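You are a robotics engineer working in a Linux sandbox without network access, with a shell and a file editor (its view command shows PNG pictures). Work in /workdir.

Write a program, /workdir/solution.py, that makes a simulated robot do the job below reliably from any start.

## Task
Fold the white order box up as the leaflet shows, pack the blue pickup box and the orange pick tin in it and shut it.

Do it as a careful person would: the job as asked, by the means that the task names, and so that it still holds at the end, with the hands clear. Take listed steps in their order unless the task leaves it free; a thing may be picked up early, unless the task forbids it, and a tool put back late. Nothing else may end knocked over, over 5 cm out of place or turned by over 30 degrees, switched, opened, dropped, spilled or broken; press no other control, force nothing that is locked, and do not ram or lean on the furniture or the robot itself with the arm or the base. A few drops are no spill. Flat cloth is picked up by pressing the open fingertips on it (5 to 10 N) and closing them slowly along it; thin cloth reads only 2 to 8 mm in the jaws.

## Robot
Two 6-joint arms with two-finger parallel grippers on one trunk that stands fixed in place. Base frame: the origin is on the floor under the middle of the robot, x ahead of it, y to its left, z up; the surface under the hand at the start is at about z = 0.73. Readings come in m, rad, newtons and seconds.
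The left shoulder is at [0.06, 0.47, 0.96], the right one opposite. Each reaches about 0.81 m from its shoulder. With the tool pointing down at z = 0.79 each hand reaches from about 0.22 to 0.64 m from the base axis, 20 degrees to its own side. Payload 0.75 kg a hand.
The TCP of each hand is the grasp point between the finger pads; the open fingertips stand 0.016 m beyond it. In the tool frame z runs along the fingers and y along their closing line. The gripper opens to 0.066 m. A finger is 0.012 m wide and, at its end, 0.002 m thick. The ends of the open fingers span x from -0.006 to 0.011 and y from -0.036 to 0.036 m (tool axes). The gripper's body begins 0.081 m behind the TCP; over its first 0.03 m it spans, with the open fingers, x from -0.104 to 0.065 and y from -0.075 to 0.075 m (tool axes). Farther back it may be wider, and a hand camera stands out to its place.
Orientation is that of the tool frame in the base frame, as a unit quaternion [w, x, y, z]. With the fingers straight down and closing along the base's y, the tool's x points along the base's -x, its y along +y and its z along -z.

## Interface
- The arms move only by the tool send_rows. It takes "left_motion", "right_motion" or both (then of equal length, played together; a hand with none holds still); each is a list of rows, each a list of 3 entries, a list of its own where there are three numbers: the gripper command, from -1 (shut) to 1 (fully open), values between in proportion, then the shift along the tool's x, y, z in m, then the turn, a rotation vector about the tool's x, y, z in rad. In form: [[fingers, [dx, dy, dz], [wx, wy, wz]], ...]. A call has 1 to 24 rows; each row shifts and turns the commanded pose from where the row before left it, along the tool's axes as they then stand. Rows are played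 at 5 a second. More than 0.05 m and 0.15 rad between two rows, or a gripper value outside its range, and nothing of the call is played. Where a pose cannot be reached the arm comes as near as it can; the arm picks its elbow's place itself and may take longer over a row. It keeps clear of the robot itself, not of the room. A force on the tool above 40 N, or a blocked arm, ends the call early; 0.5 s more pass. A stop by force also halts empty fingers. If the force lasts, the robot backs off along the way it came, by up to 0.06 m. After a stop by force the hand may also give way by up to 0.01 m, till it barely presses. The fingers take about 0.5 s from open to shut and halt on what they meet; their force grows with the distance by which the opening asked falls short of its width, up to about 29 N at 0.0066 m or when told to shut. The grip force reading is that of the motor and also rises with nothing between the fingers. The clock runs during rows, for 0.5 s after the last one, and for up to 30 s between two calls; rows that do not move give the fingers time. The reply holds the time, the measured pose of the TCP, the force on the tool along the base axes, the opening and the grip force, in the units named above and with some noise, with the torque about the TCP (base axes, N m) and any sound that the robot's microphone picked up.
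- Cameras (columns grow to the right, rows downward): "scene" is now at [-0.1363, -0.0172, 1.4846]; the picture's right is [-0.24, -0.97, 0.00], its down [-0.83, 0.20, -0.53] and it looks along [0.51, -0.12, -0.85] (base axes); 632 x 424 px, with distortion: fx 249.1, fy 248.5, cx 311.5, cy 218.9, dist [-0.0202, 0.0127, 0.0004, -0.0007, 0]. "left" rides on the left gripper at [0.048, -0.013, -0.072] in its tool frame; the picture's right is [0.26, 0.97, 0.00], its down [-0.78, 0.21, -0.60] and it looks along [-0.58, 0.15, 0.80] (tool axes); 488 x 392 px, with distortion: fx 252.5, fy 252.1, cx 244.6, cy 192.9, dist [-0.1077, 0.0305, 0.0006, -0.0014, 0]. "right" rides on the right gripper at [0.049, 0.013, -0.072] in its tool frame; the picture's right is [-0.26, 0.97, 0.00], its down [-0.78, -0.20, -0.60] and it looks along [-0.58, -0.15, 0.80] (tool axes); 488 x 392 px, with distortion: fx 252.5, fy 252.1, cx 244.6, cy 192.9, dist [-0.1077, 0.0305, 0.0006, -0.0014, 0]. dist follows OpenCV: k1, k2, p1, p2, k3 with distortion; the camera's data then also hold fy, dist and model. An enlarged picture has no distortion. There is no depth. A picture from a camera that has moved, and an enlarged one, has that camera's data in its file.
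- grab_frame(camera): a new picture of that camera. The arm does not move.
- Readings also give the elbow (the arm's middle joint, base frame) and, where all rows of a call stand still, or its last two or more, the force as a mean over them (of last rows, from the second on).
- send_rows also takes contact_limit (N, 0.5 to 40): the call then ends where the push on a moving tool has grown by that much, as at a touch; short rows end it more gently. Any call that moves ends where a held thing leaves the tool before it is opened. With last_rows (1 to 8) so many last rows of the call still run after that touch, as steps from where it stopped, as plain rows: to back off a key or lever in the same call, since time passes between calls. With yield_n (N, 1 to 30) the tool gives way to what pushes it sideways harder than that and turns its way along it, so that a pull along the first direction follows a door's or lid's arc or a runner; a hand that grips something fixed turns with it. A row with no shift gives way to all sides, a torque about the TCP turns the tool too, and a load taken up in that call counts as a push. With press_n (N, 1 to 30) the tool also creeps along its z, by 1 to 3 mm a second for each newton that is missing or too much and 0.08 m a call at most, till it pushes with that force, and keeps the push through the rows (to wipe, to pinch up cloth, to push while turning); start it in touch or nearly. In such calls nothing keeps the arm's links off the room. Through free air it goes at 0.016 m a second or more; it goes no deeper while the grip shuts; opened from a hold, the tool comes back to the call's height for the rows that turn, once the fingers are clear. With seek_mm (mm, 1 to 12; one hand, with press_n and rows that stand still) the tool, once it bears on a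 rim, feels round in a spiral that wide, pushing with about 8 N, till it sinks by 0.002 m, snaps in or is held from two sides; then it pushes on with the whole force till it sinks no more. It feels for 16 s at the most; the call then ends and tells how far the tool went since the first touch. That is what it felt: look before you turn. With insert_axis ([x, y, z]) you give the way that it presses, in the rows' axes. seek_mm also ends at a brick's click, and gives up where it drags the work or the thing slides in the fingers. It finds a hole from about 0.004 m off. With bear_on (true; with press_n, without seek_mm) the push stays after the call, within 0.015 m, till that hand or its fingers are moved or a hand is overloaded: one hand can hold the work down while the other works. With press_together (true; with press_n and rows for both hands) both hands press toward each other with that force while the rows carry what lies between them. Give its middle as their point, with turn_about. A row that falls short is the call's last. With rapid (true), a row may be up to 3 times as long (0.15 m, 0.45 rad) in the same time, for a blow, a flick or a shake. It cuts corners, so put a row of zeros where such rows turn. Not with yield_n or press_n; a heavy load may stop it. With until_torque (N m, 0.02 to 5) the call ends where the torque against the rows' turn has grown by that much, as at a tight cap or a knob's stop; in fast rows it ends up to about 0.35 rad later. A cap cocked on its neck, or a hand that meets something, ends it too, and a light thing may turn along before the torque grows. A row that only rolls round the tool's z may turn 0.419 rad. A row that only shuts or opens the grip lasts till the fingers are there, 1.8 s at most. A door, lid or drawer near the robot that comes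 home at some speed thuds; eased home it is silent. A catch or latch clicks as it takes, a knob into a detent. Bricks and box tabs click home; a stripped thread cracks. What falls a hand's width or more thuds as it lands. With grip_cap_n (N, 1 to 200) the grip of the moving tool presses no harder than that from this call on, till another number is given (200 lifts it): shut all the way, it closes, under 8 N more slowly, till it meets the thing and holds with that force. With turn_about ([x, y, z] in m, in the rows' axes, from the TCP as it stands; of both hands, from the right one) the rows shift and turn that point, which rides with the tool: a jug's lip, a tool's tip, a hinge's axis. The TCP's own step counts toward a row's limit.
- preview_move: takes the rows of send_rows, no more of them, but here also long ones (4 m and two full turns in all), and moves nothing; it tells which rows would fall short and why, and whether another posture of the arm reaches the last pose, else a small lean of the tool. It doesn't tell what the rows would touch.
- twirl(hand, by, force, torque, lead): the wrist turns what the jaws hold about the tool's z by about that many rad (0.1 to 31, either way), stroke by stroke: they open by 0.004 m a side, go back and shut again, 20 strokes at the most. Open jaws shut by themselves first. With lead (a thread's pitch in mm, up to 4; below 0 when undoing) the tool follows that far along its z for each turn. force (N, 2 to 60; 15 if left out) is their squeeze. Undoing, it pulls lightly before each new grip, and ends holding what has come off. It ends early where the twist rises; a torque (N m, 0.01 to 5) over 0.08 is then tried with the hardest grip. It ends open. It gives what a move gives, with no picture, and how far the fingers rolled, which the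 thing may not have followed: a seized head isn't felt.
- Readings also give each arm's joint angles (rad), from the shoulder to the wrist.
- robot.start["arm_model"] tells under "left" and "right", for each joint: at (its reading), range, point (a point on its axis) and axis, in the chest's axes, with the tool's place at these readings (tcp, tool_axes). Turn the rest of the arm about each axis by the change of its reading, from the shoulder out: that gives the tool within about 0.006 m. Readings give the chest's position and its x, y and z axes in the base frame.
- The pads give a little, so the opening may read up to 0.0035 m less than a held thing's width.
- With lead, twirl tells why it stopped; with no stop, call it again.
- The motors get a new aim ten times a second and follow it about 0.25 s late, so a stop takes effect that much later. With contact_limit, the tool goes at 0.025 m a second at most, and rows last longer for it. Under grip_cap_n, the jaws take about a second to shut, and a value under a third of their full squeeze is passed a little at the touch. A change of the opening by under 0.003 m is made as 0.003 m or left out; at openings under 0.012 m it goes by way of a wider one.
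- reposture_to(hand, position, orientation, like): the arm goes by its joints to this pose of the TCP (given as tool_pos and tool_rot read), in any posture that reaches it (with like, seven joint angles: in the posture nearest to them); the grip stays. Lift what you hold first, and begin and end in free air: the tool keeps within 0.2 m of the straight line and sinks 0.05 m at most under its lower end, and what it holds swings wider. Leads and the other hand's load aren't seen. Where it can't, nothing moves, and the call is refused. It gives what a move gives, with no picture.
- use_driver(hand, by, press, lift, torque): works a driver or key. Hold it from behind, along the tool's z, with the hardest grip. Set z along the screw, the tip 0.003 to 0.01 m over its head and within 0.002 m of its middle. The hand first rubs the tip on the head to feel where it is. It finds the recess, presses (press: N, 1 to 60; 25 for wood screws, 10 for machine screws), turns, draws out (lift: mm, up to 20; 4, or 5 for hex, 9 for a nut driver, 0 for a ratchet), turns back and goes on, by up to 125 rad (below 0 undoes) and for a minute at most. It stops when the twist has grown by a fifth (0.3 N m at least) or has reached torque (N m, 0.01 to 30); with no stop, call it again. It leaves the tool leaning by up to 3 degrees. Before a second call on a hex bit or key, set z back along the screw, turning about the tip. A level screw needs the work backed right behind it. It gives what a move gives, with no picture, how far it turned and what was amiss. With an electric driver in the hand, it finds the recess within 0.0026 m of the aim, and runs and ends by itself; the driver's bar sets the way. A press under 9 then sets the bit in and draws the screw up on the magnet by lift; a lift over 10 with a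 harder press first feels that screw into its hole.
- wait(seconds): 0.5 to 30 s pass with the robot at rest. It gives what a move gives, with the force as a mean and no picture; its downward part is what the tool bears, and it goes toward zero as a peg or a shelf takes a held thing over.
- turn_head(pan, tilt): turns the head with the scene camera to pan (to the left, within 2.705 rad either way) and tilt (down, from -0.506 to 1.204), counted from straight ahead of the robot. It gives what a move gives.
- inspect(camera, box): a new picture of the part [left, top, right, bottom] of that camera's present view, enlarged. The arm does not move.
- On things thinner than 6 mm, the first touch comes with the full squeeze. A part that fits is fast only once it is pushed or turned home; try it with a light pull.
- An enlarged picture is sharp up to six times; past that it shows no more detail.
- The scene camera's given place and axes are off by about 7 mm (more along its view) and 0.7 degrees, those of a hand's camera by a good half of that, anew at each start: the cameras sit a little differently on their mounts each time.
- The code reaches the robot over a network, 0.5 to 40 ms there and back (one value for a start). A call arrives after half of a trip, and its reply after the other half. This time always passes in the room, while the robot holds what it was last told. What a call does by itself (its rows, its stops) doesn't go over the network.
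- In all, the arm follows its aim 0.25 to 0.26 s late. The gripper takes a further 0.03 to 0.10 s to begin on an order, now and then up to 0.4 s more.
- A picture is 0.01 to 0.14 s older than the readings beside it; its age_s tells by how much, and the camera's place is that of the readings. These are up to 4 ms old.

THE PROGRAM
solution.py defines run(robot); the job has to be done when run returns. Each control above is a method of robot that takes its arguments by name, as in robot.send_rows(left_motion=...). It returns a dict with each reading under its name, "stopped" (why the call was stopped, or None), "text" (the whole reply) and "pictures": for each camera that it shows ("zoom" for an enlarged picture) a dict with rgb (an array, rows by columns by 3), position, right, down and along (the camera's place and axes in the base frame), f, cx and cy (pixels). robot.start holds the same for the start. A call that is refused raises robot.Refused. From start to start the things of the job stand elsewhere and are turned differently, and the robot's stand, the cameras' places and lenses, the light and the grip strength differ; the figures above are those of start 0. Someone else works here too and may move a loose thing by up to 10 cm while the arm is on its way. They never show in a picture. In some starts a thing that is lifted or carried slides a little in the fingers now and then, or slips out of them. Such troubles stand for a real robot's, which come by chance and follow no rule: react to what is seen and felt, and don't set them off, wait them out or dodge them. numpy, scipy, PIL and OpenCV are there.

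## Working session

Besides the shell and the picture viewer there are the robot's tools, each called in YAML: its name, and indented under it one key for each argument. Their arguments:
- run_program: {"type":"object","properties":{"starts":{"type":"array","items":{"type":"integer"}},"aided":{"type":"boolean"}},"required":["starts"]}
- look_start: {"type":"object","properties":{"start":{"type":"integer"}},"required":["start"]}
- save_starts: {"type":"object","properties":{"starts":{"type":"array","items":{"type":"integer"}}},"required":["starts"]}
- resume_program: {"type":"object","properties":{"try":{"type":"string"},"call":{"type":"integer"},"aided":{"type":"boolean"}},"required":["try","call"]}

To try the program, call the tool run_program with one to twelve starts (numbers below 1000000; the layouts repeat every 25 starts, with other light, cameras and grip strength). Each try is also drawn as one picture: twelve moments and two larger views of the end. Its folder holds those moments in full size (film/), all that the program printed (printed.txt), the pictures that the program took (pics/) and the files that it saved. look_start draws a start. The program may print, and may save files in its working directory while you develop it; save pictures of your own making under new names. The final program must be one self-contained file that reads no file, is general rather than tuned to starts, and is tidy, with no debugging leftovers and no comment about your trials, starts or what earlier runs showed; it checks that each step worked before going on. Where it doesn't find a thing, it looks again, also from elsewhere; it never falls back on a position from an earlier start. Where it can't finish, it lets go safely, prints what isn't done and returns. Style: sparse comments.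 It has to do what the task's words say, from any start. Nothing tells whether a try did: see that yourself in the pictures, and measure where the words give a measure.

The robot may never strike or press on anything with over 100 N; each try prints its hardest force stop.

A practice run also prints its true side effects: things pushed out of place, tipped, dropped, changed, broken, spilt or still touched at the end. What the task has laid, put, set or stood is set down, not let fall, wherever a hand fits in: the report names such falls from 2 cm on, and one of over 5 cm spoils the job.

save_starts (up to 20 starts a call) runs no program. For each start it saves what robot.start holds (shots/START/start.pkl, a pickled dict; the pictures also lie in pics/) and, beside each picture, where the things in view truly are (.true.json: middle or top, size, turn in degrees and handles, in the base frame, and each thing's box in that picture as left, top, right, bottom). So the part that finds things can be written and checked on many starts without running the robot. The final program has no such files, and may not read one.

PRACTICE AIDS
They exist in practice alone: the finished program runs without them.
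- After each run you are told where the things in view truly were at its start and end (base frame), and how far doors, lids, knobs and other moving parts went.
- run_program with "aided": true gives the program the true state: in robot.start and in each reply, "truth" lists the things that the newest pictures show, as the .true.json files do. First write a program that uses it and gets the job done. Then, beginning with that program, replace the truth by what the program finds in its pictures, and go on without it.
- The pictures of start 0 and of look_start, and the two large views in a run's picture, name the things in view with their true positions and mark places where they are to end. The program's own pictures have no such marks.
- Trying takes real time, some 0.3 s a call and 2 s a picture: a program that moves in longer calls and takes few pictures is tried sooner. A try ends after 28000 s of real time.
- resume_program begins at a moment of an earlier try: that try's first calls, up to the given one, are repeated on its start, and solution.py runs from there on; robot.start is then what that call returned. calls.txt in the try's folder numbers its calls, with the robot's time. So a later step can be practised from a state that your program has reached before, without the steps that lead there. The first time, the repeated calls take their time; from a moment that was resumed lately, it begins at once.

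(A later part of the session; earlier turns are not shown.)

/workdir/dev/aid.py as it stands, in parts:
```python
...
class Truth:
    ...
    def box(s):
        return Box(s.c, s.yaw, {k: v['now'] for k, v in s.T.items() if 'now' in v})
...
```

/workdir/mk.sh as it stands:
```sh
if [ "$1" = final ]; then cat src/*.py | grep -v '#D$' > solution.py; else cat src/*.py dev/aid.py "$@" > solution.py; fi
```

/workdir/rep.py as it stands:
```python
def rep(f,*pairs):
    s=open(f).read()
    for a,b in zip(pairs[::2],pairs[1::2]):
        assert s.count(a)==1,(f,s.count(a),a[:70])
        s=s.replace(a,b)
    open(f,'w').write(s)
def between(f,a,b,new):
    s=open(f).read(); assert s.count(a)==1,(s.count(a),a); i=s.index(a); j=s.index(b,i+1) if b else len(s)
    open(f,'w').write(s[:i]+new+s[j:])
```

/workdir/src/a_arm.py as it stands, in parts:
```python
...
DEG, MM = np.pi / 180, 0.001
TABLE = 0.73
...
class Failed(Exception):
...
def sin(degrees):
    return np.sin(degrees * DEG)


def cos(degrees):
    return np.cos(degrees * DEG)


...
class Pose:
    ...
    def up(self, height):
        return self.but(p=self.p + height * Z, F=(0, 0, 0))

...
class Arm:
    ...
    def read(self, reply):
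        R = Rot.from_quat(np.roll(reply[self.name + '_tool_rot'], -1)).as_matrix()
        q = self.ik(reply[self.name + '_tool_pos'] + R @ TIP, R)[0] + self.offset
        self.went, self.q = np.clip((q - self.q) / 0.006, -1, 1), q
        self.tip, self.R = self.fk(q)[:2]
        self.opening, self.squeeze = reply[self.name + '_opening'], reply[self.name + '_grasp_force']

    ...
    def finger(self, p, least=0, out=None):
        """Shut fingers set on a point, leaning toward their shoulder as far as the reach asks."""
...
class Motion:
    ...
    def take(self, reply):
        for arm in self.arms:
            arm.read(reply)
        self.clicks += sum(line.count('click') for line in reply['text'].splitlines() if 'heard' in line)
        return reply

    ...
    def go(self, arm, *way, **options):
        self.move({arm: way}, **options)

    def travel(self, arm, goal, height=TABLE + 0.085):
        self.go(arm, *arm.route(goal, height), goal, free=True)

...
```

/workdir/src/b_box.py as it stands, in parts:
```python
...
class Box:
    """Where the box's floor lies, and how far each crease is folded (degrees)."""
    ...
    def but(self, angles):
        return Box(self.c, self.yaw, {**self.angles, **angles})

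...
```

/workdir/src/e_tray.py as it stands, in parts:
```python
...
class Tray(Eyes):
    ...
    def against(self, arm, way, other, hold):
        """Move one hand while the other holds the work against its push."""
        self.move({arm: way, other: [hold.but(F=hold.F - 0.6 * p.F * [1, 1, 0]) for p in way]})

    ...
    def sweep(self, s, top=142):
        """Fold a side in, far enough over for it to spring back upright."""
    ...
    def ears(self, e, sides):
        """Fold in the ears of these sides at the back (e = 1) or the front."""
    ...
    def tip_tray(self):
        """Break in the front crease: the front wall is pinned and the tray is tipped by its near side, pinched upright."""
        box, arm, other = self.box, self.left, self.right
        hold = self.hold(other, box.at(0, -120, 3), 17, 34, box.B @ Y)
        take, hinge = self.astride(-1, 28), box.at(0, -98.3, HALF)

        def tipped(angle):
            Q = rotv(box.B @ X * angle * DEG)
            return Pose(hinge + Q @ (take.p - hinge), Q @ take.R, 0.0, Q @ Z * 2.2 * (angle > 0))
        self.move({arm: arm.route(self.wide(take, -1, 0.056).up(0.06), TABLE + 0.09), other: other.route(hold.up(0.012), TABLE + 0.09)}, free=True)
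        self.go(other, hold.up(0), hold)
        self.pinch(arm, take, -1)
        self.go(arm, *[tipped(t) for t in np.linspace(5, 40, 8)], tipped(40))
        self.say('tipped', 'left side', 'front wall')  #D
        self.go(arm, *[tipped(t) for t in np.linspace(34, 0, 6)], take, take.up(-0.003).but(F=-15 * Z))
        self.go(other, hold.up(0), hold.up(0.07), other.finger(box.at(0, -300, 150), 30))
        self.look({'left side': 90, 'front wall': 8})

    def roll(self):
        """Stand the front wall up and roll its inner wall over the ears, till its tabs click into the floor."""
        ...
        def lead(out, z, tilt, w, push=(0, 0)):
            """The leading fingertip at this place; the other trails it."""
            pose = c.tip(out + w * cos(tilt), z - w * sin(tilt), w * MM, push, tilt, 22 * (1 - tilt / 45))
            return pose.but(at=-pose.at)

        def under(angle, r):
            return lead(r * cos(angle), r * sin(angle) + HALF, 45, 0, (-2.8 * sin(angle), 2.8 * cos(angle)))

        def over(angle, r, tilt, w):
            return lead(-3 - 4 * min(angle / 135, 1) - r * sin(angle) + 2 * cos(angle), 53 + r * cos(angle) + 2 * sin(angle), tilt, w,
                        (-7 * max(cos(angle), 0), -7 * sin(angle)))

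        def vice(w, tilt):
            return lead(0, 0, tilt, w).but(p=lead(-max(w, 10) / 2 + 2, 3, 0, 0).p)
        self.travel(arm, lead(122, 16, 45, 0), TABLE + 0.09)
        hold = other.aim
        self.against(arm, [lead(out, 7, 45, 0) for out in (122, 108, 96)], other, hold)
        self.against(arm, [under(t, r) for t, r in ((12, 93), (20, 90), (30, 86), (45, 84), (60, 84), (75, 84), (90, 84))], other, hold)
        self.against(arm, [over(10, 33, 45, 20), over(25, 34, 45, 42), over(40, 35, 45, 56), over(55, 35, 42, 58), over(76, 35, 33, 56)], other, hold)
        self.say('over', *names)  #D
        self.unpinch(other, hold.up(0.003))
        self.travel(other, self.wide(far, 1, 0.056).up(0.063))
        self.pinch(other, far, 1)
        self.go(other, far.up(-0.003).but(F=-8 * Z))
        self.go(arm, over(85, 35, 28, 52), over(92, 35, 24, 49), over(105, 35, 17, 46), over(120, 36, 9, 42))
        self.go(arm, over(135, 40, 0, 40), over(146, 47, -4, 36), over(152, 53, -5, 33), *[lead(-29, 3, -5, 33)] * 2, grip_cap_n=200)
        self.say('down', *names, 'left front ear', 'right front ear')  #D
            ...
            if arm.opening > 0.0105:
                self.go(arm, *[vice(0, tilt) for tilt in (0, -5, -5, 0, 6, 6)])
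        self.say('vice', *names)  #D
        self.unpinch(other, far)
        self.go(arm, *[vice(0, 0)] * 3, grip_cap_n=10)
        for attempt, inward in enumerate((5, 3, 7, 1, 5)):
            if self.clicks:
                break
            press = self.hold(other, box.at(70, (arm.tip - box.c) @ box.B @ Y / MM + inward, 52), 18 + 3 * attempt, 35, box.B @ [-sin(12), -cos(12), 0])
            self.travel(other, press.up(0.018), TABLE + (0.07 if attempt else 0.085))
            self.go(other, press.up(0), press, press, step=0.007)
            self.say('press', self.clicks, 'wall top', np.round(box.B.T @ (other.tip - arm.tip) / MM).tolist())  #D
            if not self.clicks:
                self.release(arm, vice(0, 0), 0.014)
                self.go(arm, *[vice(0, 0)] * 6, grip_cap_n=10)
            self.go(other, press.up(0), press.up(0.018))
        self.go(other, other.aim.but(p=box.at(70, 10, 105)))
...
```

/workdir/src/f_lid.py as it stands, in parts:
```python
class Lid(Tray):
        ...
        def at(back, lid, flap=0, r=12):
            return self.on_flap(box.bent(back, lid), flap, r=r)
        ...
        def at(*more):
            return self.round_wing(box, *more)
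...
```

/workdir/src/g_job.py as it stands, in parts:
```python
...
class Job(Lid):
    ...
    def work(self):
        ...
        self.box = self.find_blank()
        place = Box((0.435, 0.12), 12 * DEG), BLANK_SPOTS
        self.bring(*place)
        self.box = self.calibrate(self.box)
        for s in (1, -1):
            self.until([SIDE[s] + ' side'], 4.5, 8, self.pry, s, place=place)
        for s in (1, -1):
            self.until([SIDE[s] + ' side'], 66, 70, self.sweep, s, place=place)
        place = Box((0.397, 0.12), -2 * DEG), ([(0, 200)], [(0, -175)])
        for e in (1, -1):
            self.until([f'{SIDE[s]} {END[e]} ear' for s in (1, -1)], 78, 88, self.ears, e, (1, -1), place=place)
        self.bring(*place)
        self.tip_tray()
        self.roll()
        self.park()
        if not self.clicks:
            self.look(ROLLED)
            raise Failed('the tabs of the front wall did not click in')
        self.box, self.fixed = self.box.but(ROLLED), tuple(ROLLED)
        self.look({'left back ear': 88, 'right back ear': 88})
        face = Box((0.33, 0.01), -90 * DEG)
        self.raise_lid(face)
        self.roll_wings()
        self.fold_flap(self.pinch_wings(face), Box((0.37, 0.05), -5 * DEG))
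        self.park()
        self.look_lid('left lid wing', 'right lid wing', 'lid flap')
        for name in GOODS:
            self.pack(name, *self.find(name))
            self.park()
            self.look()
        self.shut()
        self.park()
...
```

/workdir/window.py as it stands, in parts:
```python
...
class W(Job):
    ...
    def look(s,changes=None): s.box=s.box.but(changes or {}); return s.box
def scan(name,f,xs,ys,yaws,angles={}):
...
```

```bash
cd /workdir; cat src/*.py | sed -n '826p;828,829p;831p;900p;903p;915p;921p;960p;965p;971p;1077p;1080p' | cut -c1-190
```

```text
                self.move({arm: way[:1], other: [hold.up(0), hold]}, step=0.015)
                self.go(arm, *arm.route(way[0], TABLE + 0.085))
            self.go(arm, *way[:-4])
            self.go(arm, *way[-4:], way[-1].up(0.06))
        self.go(arm, over(135, 40, 0, 40), over(146, 47, -4, 36), over(152, 53, -5, 33), *[lead(-29, 3, -5, 33)] * 2, grip_cap_n=200)
        self.go(arm, *[vice(w, tilt) for w, tilt in ((26, -5), (20, -3), (14, -1), (7, 1), (0, 3), (0, 5), (0, 5))])
            self.go(other, press.up(0), press, press, step=0.007)
        self.go(other, other.aim.but(p=box.at(70, 10, 105)))
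        self.move({arm: arm.route(take.back(0.06), TABLE + 0.09), other: other.route(hold.but(w=0.045).up(0.05), TABLE + 0.085)}, free=True)
        self.go(arm, take, *[take.but(w=w) for w in (0.04, 0.02, 0, 0)], step=0.02)
        self.go(arm, *[at(92 - 50 * t, 25 + 65 * t, -20 * t, 32 - 10 * t) for t in np.linspace(0.15, 1, 7)], free=True)
            self.move({right: [tuck(*step) for step in way], left: [behind(97 + 4 * (step[3] < 1), max(step[3], 0)) for step in way]})
        self.go(right, tuck(3, 140, -4, 0, 4), tuck(0, 140, -7, 0, 6), *[tuck(0, 140, -7, 0, 16)] * 2)
```

```bash
cd /workdir; python - <<'E'
from rep import *
rep('src/e_tray.py',
'''        self.go(arm, *[tipped(t) for t in np.linspace(34, 0, 6)], take, take.up(-0.003).but(F=-15 * Z))
        self.go(other, hold.up(0), hold.up(0.07), other.finger(box.at(0, -300, 150), 30))
        self.look({'left side': 90, 'front wall': 8})
''','''        self.go(arm, *[tipped(t).but(F=0 * Z) for t in (34, 27, 20, 15)])
        self.go(other, hold.up(0), hold.up(0.07), other.finger(box.at(0, -300, 150), 30))
        self.go(arm, *[tipped(t).but(F=0 * Z) for t in (10, 5, 0, 0)], take.up(-0.003).but(F=-15 * Z))
        if self.look({'left side': 90, 'front wall': 14}).angles['front wall'] < 6:
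            raise Failed('the front crease was not broken in')
''',
'''        self.travel(arm, lead(122, 16, 45, 0), TABLE + 0.09)
        hold = other.aim
        self.against(arm, [lead(out, 7, 45, 0) for out in (122, 108, 96)], other, hold)
        self.against(arm, [under(t, r) for t, r in ((12, 93), (20, 90), (30, 86), (45, 84), (60, 84), (75, 84), (90, 84))], other, hold)
''','''        rest, hold = box.angles['front wall'], other.aim
        end, low = 106 * cos(rest), max(104 * sin(rest) - 11, 7)
        self.travel(arm, lead(end + 13, low + 9, 45, 0), TABLE + 0.09)
        self.against(arm, [lead(end + out, low, 45, 0) for out in (13, 2, -9)], other, hold)
        self.against(arm, [under(t, r) for t, r in ((rest + 4, 93), (rest + 12, 89), *[(t, 84) for t in np.linspace(rest + 24, 90, 5)])], other, hold)
''',
"press = self.hold(other, box.at(70, (arm.tip - box.c) @ box.B @ Y / MM + inward, 52), 18 + 3 * attempt, 35, box.B @ [-sin(12), -cos(12), 0])",
"top = box.at(70, (arm.tip - box.c) @ box.B @ Y / MM + inward, 52)\n            press = other.finger(top, 35, box.B @ [-sin(12), -cos(12), 0]).but(F=-(18 + 3 * attempt) * Z)",
"self.go(other, other.aim.but(p=box.at(70, 10, 105)))","self.go(other, other.aim.but(p=box.at(50, 10, 105)))")
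rep('src/g_job.py',"Box((0.397, 0.12), -2 * DEG)","Box((0.392, 0.11), -3 * DEG)","Box((0.37, 0.05), -5 * DEG)","Box((0.365, 0.045), -5 * DEG)")
E
cat > v/w1.py <<'E'
exec(open('window.py').read())
S={'left side':70,'right side':70}
def tray(w): w.ears(1,(1,-1)); w.ears(-1,(1,-1)); w.tip_tray(); w.roll()
scan('tray',tray,(.383,.392,.401,.41),(0.095,0.11,0.125),(-6.5,0.5),S)
def again(w): w.sweep(1); w.sweep(-1)
scan('again',again,(.426,.444),(0.105,0.135),(8.5,15.5),{'left side':62,'right side':62})
E
python v/w1.py; sh mk.sh;  python mock.py 10 2>&1 | cut -c1-200 | grep -E "UNRE|TOO|Err|FAIL|line|Not done"; rm -f log.pkl
```

```text
tray (0.383, 0.392, 0.401, 0.41)
  -6 0.10  0.7Rp :828  0.9Rp :829  0.9Rp :829  0.9Rp :828 
  -6 0.11  0.7Rp :828  0.9Rp :829  0.9Rp :829  0.9Rp :828 
  -6 0.12  0.7Rp :828  0.9Rp :829  0.9Rp :829  0.5Rj2:903 
   0 0.10  0.9Lp :828  0.9Rp :828  0.9Lp :828  0.9Lp :828 
   0 0.11  0.9Lp :828  0.9Rp :828  0.9Lp :828  0.9Rp :828 
   0 0.12  0.9Rp :828  0.9Rp :828  0.8Rj2:829 -1.6Rj2:829 
again (0.426, 0.444)
   8 0.10  2.9Rp :796  4.1Lr :795 
   8 0.14  2.9Rp :796  3.4Rr :799 
  15 0.10  4.2Rp :796  3.8Rr :804 
  15 0.14  3.9Rr :796  2.3Rj2:796 
Not done: a side wall was not gripped
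```

```bash
cd /workdir && cat mk.sh && wc -l src/*.py dev/aid.py mock.py && cat src/a_arm.py src/b_box.py
```

```text
if [ "$1" = final ]; then cat src/*.py | grep -v '#D$' > solution.py; else cat src/*.py dev/aid.py "$@" > solution.py; fi
  278 src/a_arm.py
   81 src/b_box.py
  167 src/c_see.py
  158 src/d_eyes.py
  245 src/e_tray.py
  158 src/f_lid.py
  110 src/g_job.py
   93 dev/aid.py
   38 mock.py
 1328 total
"""Fold the order box, pack it and shut it.

Card springs back, so each crease is folded well past its final angle. The hand cameras calibrate the arms and the
scene camera on the flat blank; from then on a model of the box is fitted to the scene camera's pictures.
"""
import copy
import itertools
import re

import cv2
import numpy as np
from scipy.spatial.transform import Rotation as Rot

X, Y, Z = np.eye(3)
DEG, MM = np.pi / 180, 0.001
TABLE = 0.73
JAWS = 0.066
TIP = np.array([0.003, 0, 0.016])
UPPER, FORE, HAND, CRANK = 0.3058, 0.3, np.array([0.003, 0, 0.216]), 0.196
FLANGE = np.array([[0, 0, 1.0], [0, 1, 0], [-1, 0, 0]])
LOW = np.array([-3.05, -1.81, 0.04, -3.05, -1.83, -3.05])
HIGH = np.array([3.05, 1.22, 3.10, 3.05, 2.19, 3.05])
STIFFNESS = np.array([77, 210, 190, 38, 60, 15])
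EFFORT = np.array([3, 3, 3, 0.8, 1.2, 0.3])
# Corners of the hand's rail, camera, mount and wrist, from the fingertips.
HULL = np.array([[x, y, z] for xs, y0, zs in (((-25, 19), 75, (-97, -124)), ((45, 62), 22, (-86, -108)),
                                              ((-53, -107), 30, (-121, -156)), ((-38, 32), 35, (-216, -250)))
                 for x in xs for y in (-y0, y0) for z in zs]) * MM


class Failed(Exception):
    pass


def sin(degrees):
    return np.sin(degrees * DEG)


def cos(degrees):
    return np.cos(degrees * DEG)


def unit(v):
    return np.asarray(v, float) / np.linalg.norm(v)


def rotv(v):
    return cv2.Rodrigues(np.asarray(v, float))[0]


def logr(R):
    return Rot.from_matrix(R).as_rotvec()


def frame(z, y):
    z = unit(z)
    y = unit(y - np.dot(y, z) * z)
    return np.column_stack([np.cross(y, z), y, z])


class Pose:
    """Point between the fingertips, tool axes, jaw opening, and the push wanted at a point of the tool."""

    def __init__(self, p, R, w=JAWS, F=(0, 0, 0), at=(0, 0, 0)):
        self.p, self.R, self.w = np.array(p, float), R, w
        self.F, self.at = np.array(F, float), np.array(at, float)

    def but(self, **changes):
        return Pose(**{**vars(self), **changes})

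    def up(self, height):
        return self.but(p=self.p + height * Z, F=(0, 0, 0))

    def back(self, way):
        return self.but(p=self.p - way * self.R[:, 2], F=(0, 0, 0))

    def toward(self, other, t):
        def mix(a, b):
            return a + (b - a) * t
        return Pose(mix(self.p, other.p), self.R @ rotv(logr(self.R.T @ other.R) * t), mix(self.w, other.w),
                    mix(self.F, other.F), mix(self.at, other.at))


class Arm:
    def __init__(self, name, start):
        self.name = name
        self.side = 1 if name == 'left' else -1
        self.shoulder = np.array([0.06, 0.47 * self.side, 0.96])
        self.trim = np.array([0, -0.004, -0.001, 0.007, -0.002, -0.003])
        self.q, self.offset = np.zeros((2, 6))
        self.read(start)
        self.settle(self.opening)

    def read(self, reply):
        R = Rot.from_quat(np.roll(reply[self.name + '_tool_rot'], -1)).as_matrix()
        q = self.ik(reply[self.name + '_tool_pos'] + R @ TIP, R)[0] + self.offset
        self.went, self.q = np.clip((q - self.q) / 0.006, -1, 1), q
        self.tip, self.R = self.fk(q)[:2]
        self.opening, self.squeeze = reply[self.name + '_opening'], reply[self.name + '_grasp_force']

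    def settle(self, w):
        """The commanded pose is the measured one."""
        self.aim, self.command = Pose(self.tip, self.R, w), self.tcp(self.q - self.offset)
        self.target = self.easy = self.q
        self.band, self.slack, self.run, self.load, self.bias = np.zeros((5, 6))

    def correct(self, change):
        """The joints truly stand so much farther than was thought."""
        self.offset, self.q, self.target = self.offset + change, self.q + change, self.target + change
        self.tip, self.R = self.fk(self.q)[:2]
        self.aim = Pose(*self.fk(self.target)[:2], self.aim.w)

    def chain(self, q):
        R, p, axes, points = np.eye(3), self.shoulder, [], []
        links = (0 * X, UPPER * (X * np.sin(CRANK) + Z * np.cos(CRANK)), 0 * X, FORE * X, 0 * X, FLANGE @ HAND)
        for axis, angle, link in zip((Z, Y, Y, X, Y, X), q - [0, 0, np.pi / 2, 0, 0, 0], links):
            axes.append(R @ axis)
            points.append(p)
            R = R @ rotv(axis * angle)
            p = p + R @ link
        return p, R @ FLANGE, np.array(axes), np.array(points)

    def fk(self, q):
        p, R, axes, points = self.chain(q)
        return p, R, np.vstack([np.cross(axes, p - points).T, axes.T])

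    def tcp(self, q):
        p, R = self.chain(q)[:2]
        return Pose(p - R @ TIP, R)

    def ik(self, p, R):
        d = p - R @ HAND - self.shoulder
        reach = np.linalg.norm(d)
        far = np.clip(reach, 0.05, UPPER + FORE - 1e-4)
        yaw, rise = np.arctan2(d[1], d[0]), np.arcsin(d[2] / reach)
        upper, fore = (np.arccos((a * a + far * far - b * b) / (2 * a * far)) for a, b in ((UPPER, FORE), (FORE, UPPER)))
        shoulder, slope = np.pi / 2 - rise - upper - CRANK, fore - rise
        M = (rotv(Z * yaw) @ rotv(Y * slope)).T @ R @ FLANGE.T
        return np.array([yaw, shoulder, slope + np.pi / 2 - shoulder, np.arctan2(M[1, 0], -M[2, 0]),
                         np.arccos(np.clip(M[0, 0], -1, 1)), np.arctan2(M[0, 1], M[0, 2])]), reach

    def room(self, poses):
        """How comfortably the arm gets through these poses: under 0 it doesn't, 1 is ample."""
        worst, before = 1.0, None
        for pose in poses:
            q, reach = self.ik(pose.p, pose.R)
            q, hull = q - self.offset, pose.p + HULL @ pose.R.T
            plate = np.maximum(hull[:, 0] - 0.205, hull[:, 2] - 0.84).min()
            jump = before is not None and np.abs(q - before).max() > 2.5
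            worst = min(worst, (0.592 - reach) / 0.05, (reach - 0.17) / 0.05, (np.minimum(q - LOW, HIGH - q).min() - 0.05) / 0.3,
                        (q[4] - 0.25) / 0.4, plate / 0.02, -1 if jump else 1)
            before = q
        return worst

    def row(self, pose):
        """One row to the pose, with what the soft joints need on top for their friction and for the push."""
        q, reach = self.ik(pose.p, pose.R)
        far = reach - 0.45
        band = np.array([4.2, 11 + 28 * far, 5.2, 1.5, 1.5, 2]) / 1000
        sag = np.array([0, -55 * far, 44 * far + 220 * far ** 2, 0, 0, 0]) / 1000
        load = self.fk(q)[2].T @ np.r_[pose.F, np.cross(pose.R @ pose.at, pose.F)] / STIFFNESS
        self.slack = np.clip(self.slack + (q - self.target + load - self.load) / 0.002, -1, 1)
        self.run = np.where(self.run * (q - self.target) < 0, 0, self.run) + q - self.target
        self.target, self.load, self.aim, self.band = q, load, pose, band
        self.easy = q + band * self.slack + load + self.bias
        was, goal = self.command, self.tcp(np.clip(self.easy + sag + self.trim - self.offset, LOW, HIGH))
        shift, turn = was.R.T @ (goal.p - was.p), logr(was.R.T @ goal.R)
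        share = 1 / max(1, np.linalg.norm(shift) / 0.049, np.linalg.norm(turn) / 0.148)
        self.command = was.toward(goal, share)
        return [float(np.clip(2 * pose.w / JAWS - 1, -1, 1)), (shift * share).tolist(), (turn * share).tolist()]

    def push(self):
        """The force that the tool puts on the work, from how far the joints are held back; smooth joints count most."""
        J = self.fk(self.q)[2]
        J = J[:3] + np.cross(J[3:].T, self.R @ self.aim.at).T
        doubt = STIFFNESS * (0.004 + self.band * (1 - np.abs(self.went)))
        return np.linalg.lstsq(J.T / doubt[:, None], STIFFNESS * (self.easy - self.q - self.band * self.went) / doubt, rcond=None)[0]

    def learn(self):
        moved = np.abs(self.run) > 0.012
        change = 0.6 * (moved | (np.arange(6) > 2)) * np.clip(self.target - self.q, -0.015, 0.015)
        self.trim, self.easy = self.trim + change, self.easy - change
        self.target = self.q

    def lean_in(self):
        """Push harder where the work holds the hand back."""
        self.bias = np.clip(self.bias + 0.6 * (self.target - self.q), -EFFORT / STIFFNESS, EFFORT / STIFFNESS)

    def route(self, goal, height):
        """Over to the goal by the joints, with the fingertips at least this high."""
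        ends = [e.up(max(0, height - e.p[2])) for e in (self.aim, goal)]
        qs = [self.ik(e.p, e.R)[0] for e in ends]
        count = int(max(np.abs(qs[1] - qs[0]).max() / 0.12, np.linalg.norm(ends[1].p - ends[0].p) / 0.036)) + 1
        way = []
        for t in np.linspace(0, 1, count + 1):
            pose = Pose(*self.fk(qs[0] + (qs[1] - qs[0]) * t)[:2], ends[0].toward(ends[1], t).w)
            way.append(pose.up(max(0, height - pose.p[2])))
        return way + [goal]

    def finger(self, p, least=0, out=None):
        """Shut fingers set on a point, leaning toward their shoulder as far as the reach asks."""
        out = unit((p - self.shoulder) * [1, 1, 0]) if out is None else out
        for lean in range(least, 60, 2):
            z = out * sin(lean) - Z * cos(lean)
            if np.linalg.norm(p - HAND[2] * z - self.shoulder) < 0.565:
                break
        return Pose(p + Z * 0.005 * sin(lean), frame(z, np.cross(Z, out)), 0.0)


class Motion:
    def __init__(self, robot):
        self.robot, self.clicks = robot, 0
        self.left, self.right = self.arms = [Arm(name, robot.start) for name in ('left', 'right')]

    def take(self, reply):
        for arm in self.arms:
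            arm.read(reply)
        self.clicks += sum(line.count('click') for line in reply['text'].splitlines() if 'heard' in line)
        return reply

    def play(self, poses, options):
        before = [dict(vars(arm)) for arm in self.arms]
        call = {arm.name + '_motion': [arm.row(pose) for pose in way] for arm, way in poses.items()}
        text = self.robot.preview_move(**call)['text']
        if 'would fall short' in text:
            for arm, state in zip(self.arms, before):
                vars(arm).update(state)
            raise Failed(text)
        return self.take(self.robot.send_rows(**call, **options))['stopped']

    def move(self, ways, step=0.035, turn=0.125, free=False, **options):
        """Take the hands through their poses; free says that they end in the open, where their lag can be learnt."""
        rows = {}
        for arm, way in ways.items():
            rows[arm], a = [], arm.aim
            for b in way:
                count = int(np.ceil(max(np.linalg.norm(b.p - a.p) / step, np.linalg.norm(logr(a.R.T @ b.R)) / turn,
                                        np.linalg.norm(b.F - a.F) / 4, 1) - 1e-6))
                rows[arm] += [a.toward(b, (i + 1) / count) for i in range(count)]
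                a = b
        while any(rows.values()):
            count = min(24, max(map(len, rows.values())))
            poses = {arm: (way + [way[-1] if way else arm.aim] * count)[:count] for arm, way in rows.items()}
            stop = self.play(poses, options)
            if stop:
                count = min(count, int(re.search(r'row (\d+)', stop + ' row 1').group(1)))
                aims = {arm: poses[arm][count - 1] if arm in poses else arm.aim for arm in self.arms}
                for arm in self.arms:
                    arm.settle(aims[arm].w)
                if 'left the tool' not in stop:
                    raise Failed(stop)
                self.say('(left the tool)')  #D
                rows = {arm: [aims[arm]] + rows.get(arm, [])[count:] for arm in self.arms}
            else:
                rows = {arm: way[count:] for arm, way in rows.items()}
        if free:
            for arm in ways:
                arm.learn()

    def go(self, arm, *way, **options):
        self.move({arm: way}, **options)

    def travel(self, arm, goal, height=TABLE + 0.085):
        self.go(arm, *arm.route(goal, height), goal, free=True)

    def release(self, arm, pose, w):
        for _ in range(3):
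            self.go(arm, *[pose.but(w=w)] * 2, grip_cap_n=200)
            if arm.opening > w - 0.004:
                return
        raise Failed(f'the {arm.name} jaws did not open')

    def park(self, *arms, height=TABLE + 0.1):
        """Take hands aside, out of the scene camera's way."""
        goals = {arm: arm.finger(np.array([0.3, 0.1 + 0.38 * arm.side, 0.94])).but(w=JAWS) for arm in arms or self.arms}
        self.move({arm: arm.route(goal, height) for arm, goal in goals.items() if np.linalg.norm(goal.p - arm.aim.p) > 0.01}, free=True)


def mirrored(half):
    return half + [(-u, v) for u, v in half[::-1]]


# name: the panel it hangs on, a point of its crease, the way out from that, its outline (mm, on the flat blank)
PANELS = {
    'floor': (None, (0, 0), (0, 1), mirrored([(91.5, -98.3), (91.5, 94.9)])),
    'front wall': ('floor', (0, -98.3), (0, -1), mirrored([(91.5, -148.3), (91.5, -98.3)])),
    'wall top': ('front wall', (0, -148.3), (0, -1), mirrored([(90, -155.2), (90, -148.3)])),
    'inner wall': ('wall top', (0, -155.2), (0, -1), mirrored([(33, -202), (34, -205), (67, -205), (68, -202), (86, -202), (88.5, -155.2)])),
    'back wall': ('floor', (0, 94.9), (0, 1), mirrored([(91.5, 94.9), (91.5, 144.8)])),
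    'lid': ('back wall', (0, 144.8), (0, 1), mirrored([(87.5, 144.8), (87.5, 328)])),
    'lid flap': ('lid', (0, 328), (0, 1), mirrored([(83, 328), (71, 370)]))}
for side, s in (('left', -1), ('right', 1)):
    for name, parent, crease, out, outline in (
            ('side', 'floor', (91.5, 0), (1, 0), [(91.5, -95), (141.8, -95), (141.8, 91.4), (91.5, 91.4)]),
            ('front ear', side + ' side', (0, -95), (0, -1), [(94, -153.5), (129.5, -153.5), (139.5, -133.5), (139.5, -95), (94, -95)]),
            ('back ear', side + ' side', (0, 91.4), (0, 1), [(94, 91.4), (139.5, 91.4), (139.5, 129), (129.5, 149), (94, 149)]),
            ('lid wing', 'lid', (87.3, 0), (1, 0), [(87.3, 151), (98, 154.5), (108, 163), (118, 178), (128.5, 197), (128.5, 305.5), (87.3, 321.5)])):
        PANELS[f'{side} {name}'] = parent, (s * crease[0], crease[1]), (s * out[0], out[1]), [(s * u, v) for u, v in outline[::s]]
NAMES = list(PANELS)
HALF = 1.5


def fold(angles):
    """Where each panel lies in the box's frame: a turn and a shift (mm) for its points on the flat blank."""
    places = {None: (np.eye(3), HALF * Z)}
    for name, (parent, crease, out, _) in PANELS.items():
        (R, t), Q, o = places[parent], rotv(np.array([out[1], -out[0], 0]) * angles.get(name, 0) * DEG), np.array([*crease, 0])
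        places[name] = R @ Q, t + R @ (o - Q @ o)
    return [np.array([places[name][k] for name in NAMES]) for k in (0, 1)]


def outline_points(step=3.5):
    """Points along the panels' outlines: the panel, the place, the way along, and whether it is a cut edge."""
    rows = []
    for i, name in enumerate(NAMES):
        corners = np.array(PANELS[name][3], float)
        for a, b in zip(corners, np.roll(corners, -1, 0)):
            count = int(np.linalg.norm(b - a) / step)
            rows += [(i, *(a + (b - a) * (k + 0.5) / count), 0, *unit(b - a), 0) for k in range(count)]
    rows = np.array(rows)
    outlines = [np.float32(panel[3]) for panel in PANELS.values()]
    cut = [all(cv2.pointPolygonTest(outline, (u + dv, v - du), False) < 0 for outline in outlines) for _, u, v, _, du, dv, _ in rows]
    return rows[:, 0].astype(int), rows[:, 1:4], rows[:, 4:], np.array(cut)


OWNER, POINTS, ALONG, CUT = outline_points()


class Box:
    """Where the box's floor lies, and how far each crease is folded (degrees)."""

    def __init__(self, c, yaw, angles=None):
        self.c, self.yaw, self.B = np.array([c[0], c[1], TABLE]), yaw, rotv(Z * yaw)
        self.angles = {**dict.fromkeys(NAMES, 0.0), **(angles or {})}

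    def at(self, u, v, z=0.0):
        return self.c + self.B @ np.array([u, v, z]) * MM

    def but(self, angles):
        return Box(self.c, self.yaw, {**self.angles, **angles})

    def bent(self, back, lid):
        return self.but({'back wall': back, 'lid': lid})

    def lid(self, u, s, n=0.0):
        """A point by the lid, and the lid's axes: across it, along it from its crease, and off its inner face."""
        back = self.angles['back wall']
        L = self.B @ rotv(X * (back + self.angles['lid']) * DEG)
        return self.at(0, 94.9 + 50 * cos(back), HALF + 50 * sin(back)) + L @ [u, s, n] * MM, L

    def stages(self, goal, count):
        return [Box(self.c + (goal.c - self.c) * t, self.yaw + (goal.yaw - self.yaw) * t, self.angles) for t in np.linspace(0, 1, count)]

    def place(self, owner, points, folded=None):
        """Where points of the flat blank now lie; owner tells their panels."""
        R, t = folded or fold(self.angles)
        return self.c + (np.einsum('nij,nj->ni', R[owner], points) + t[owner]) @ self.B.T * MM
```

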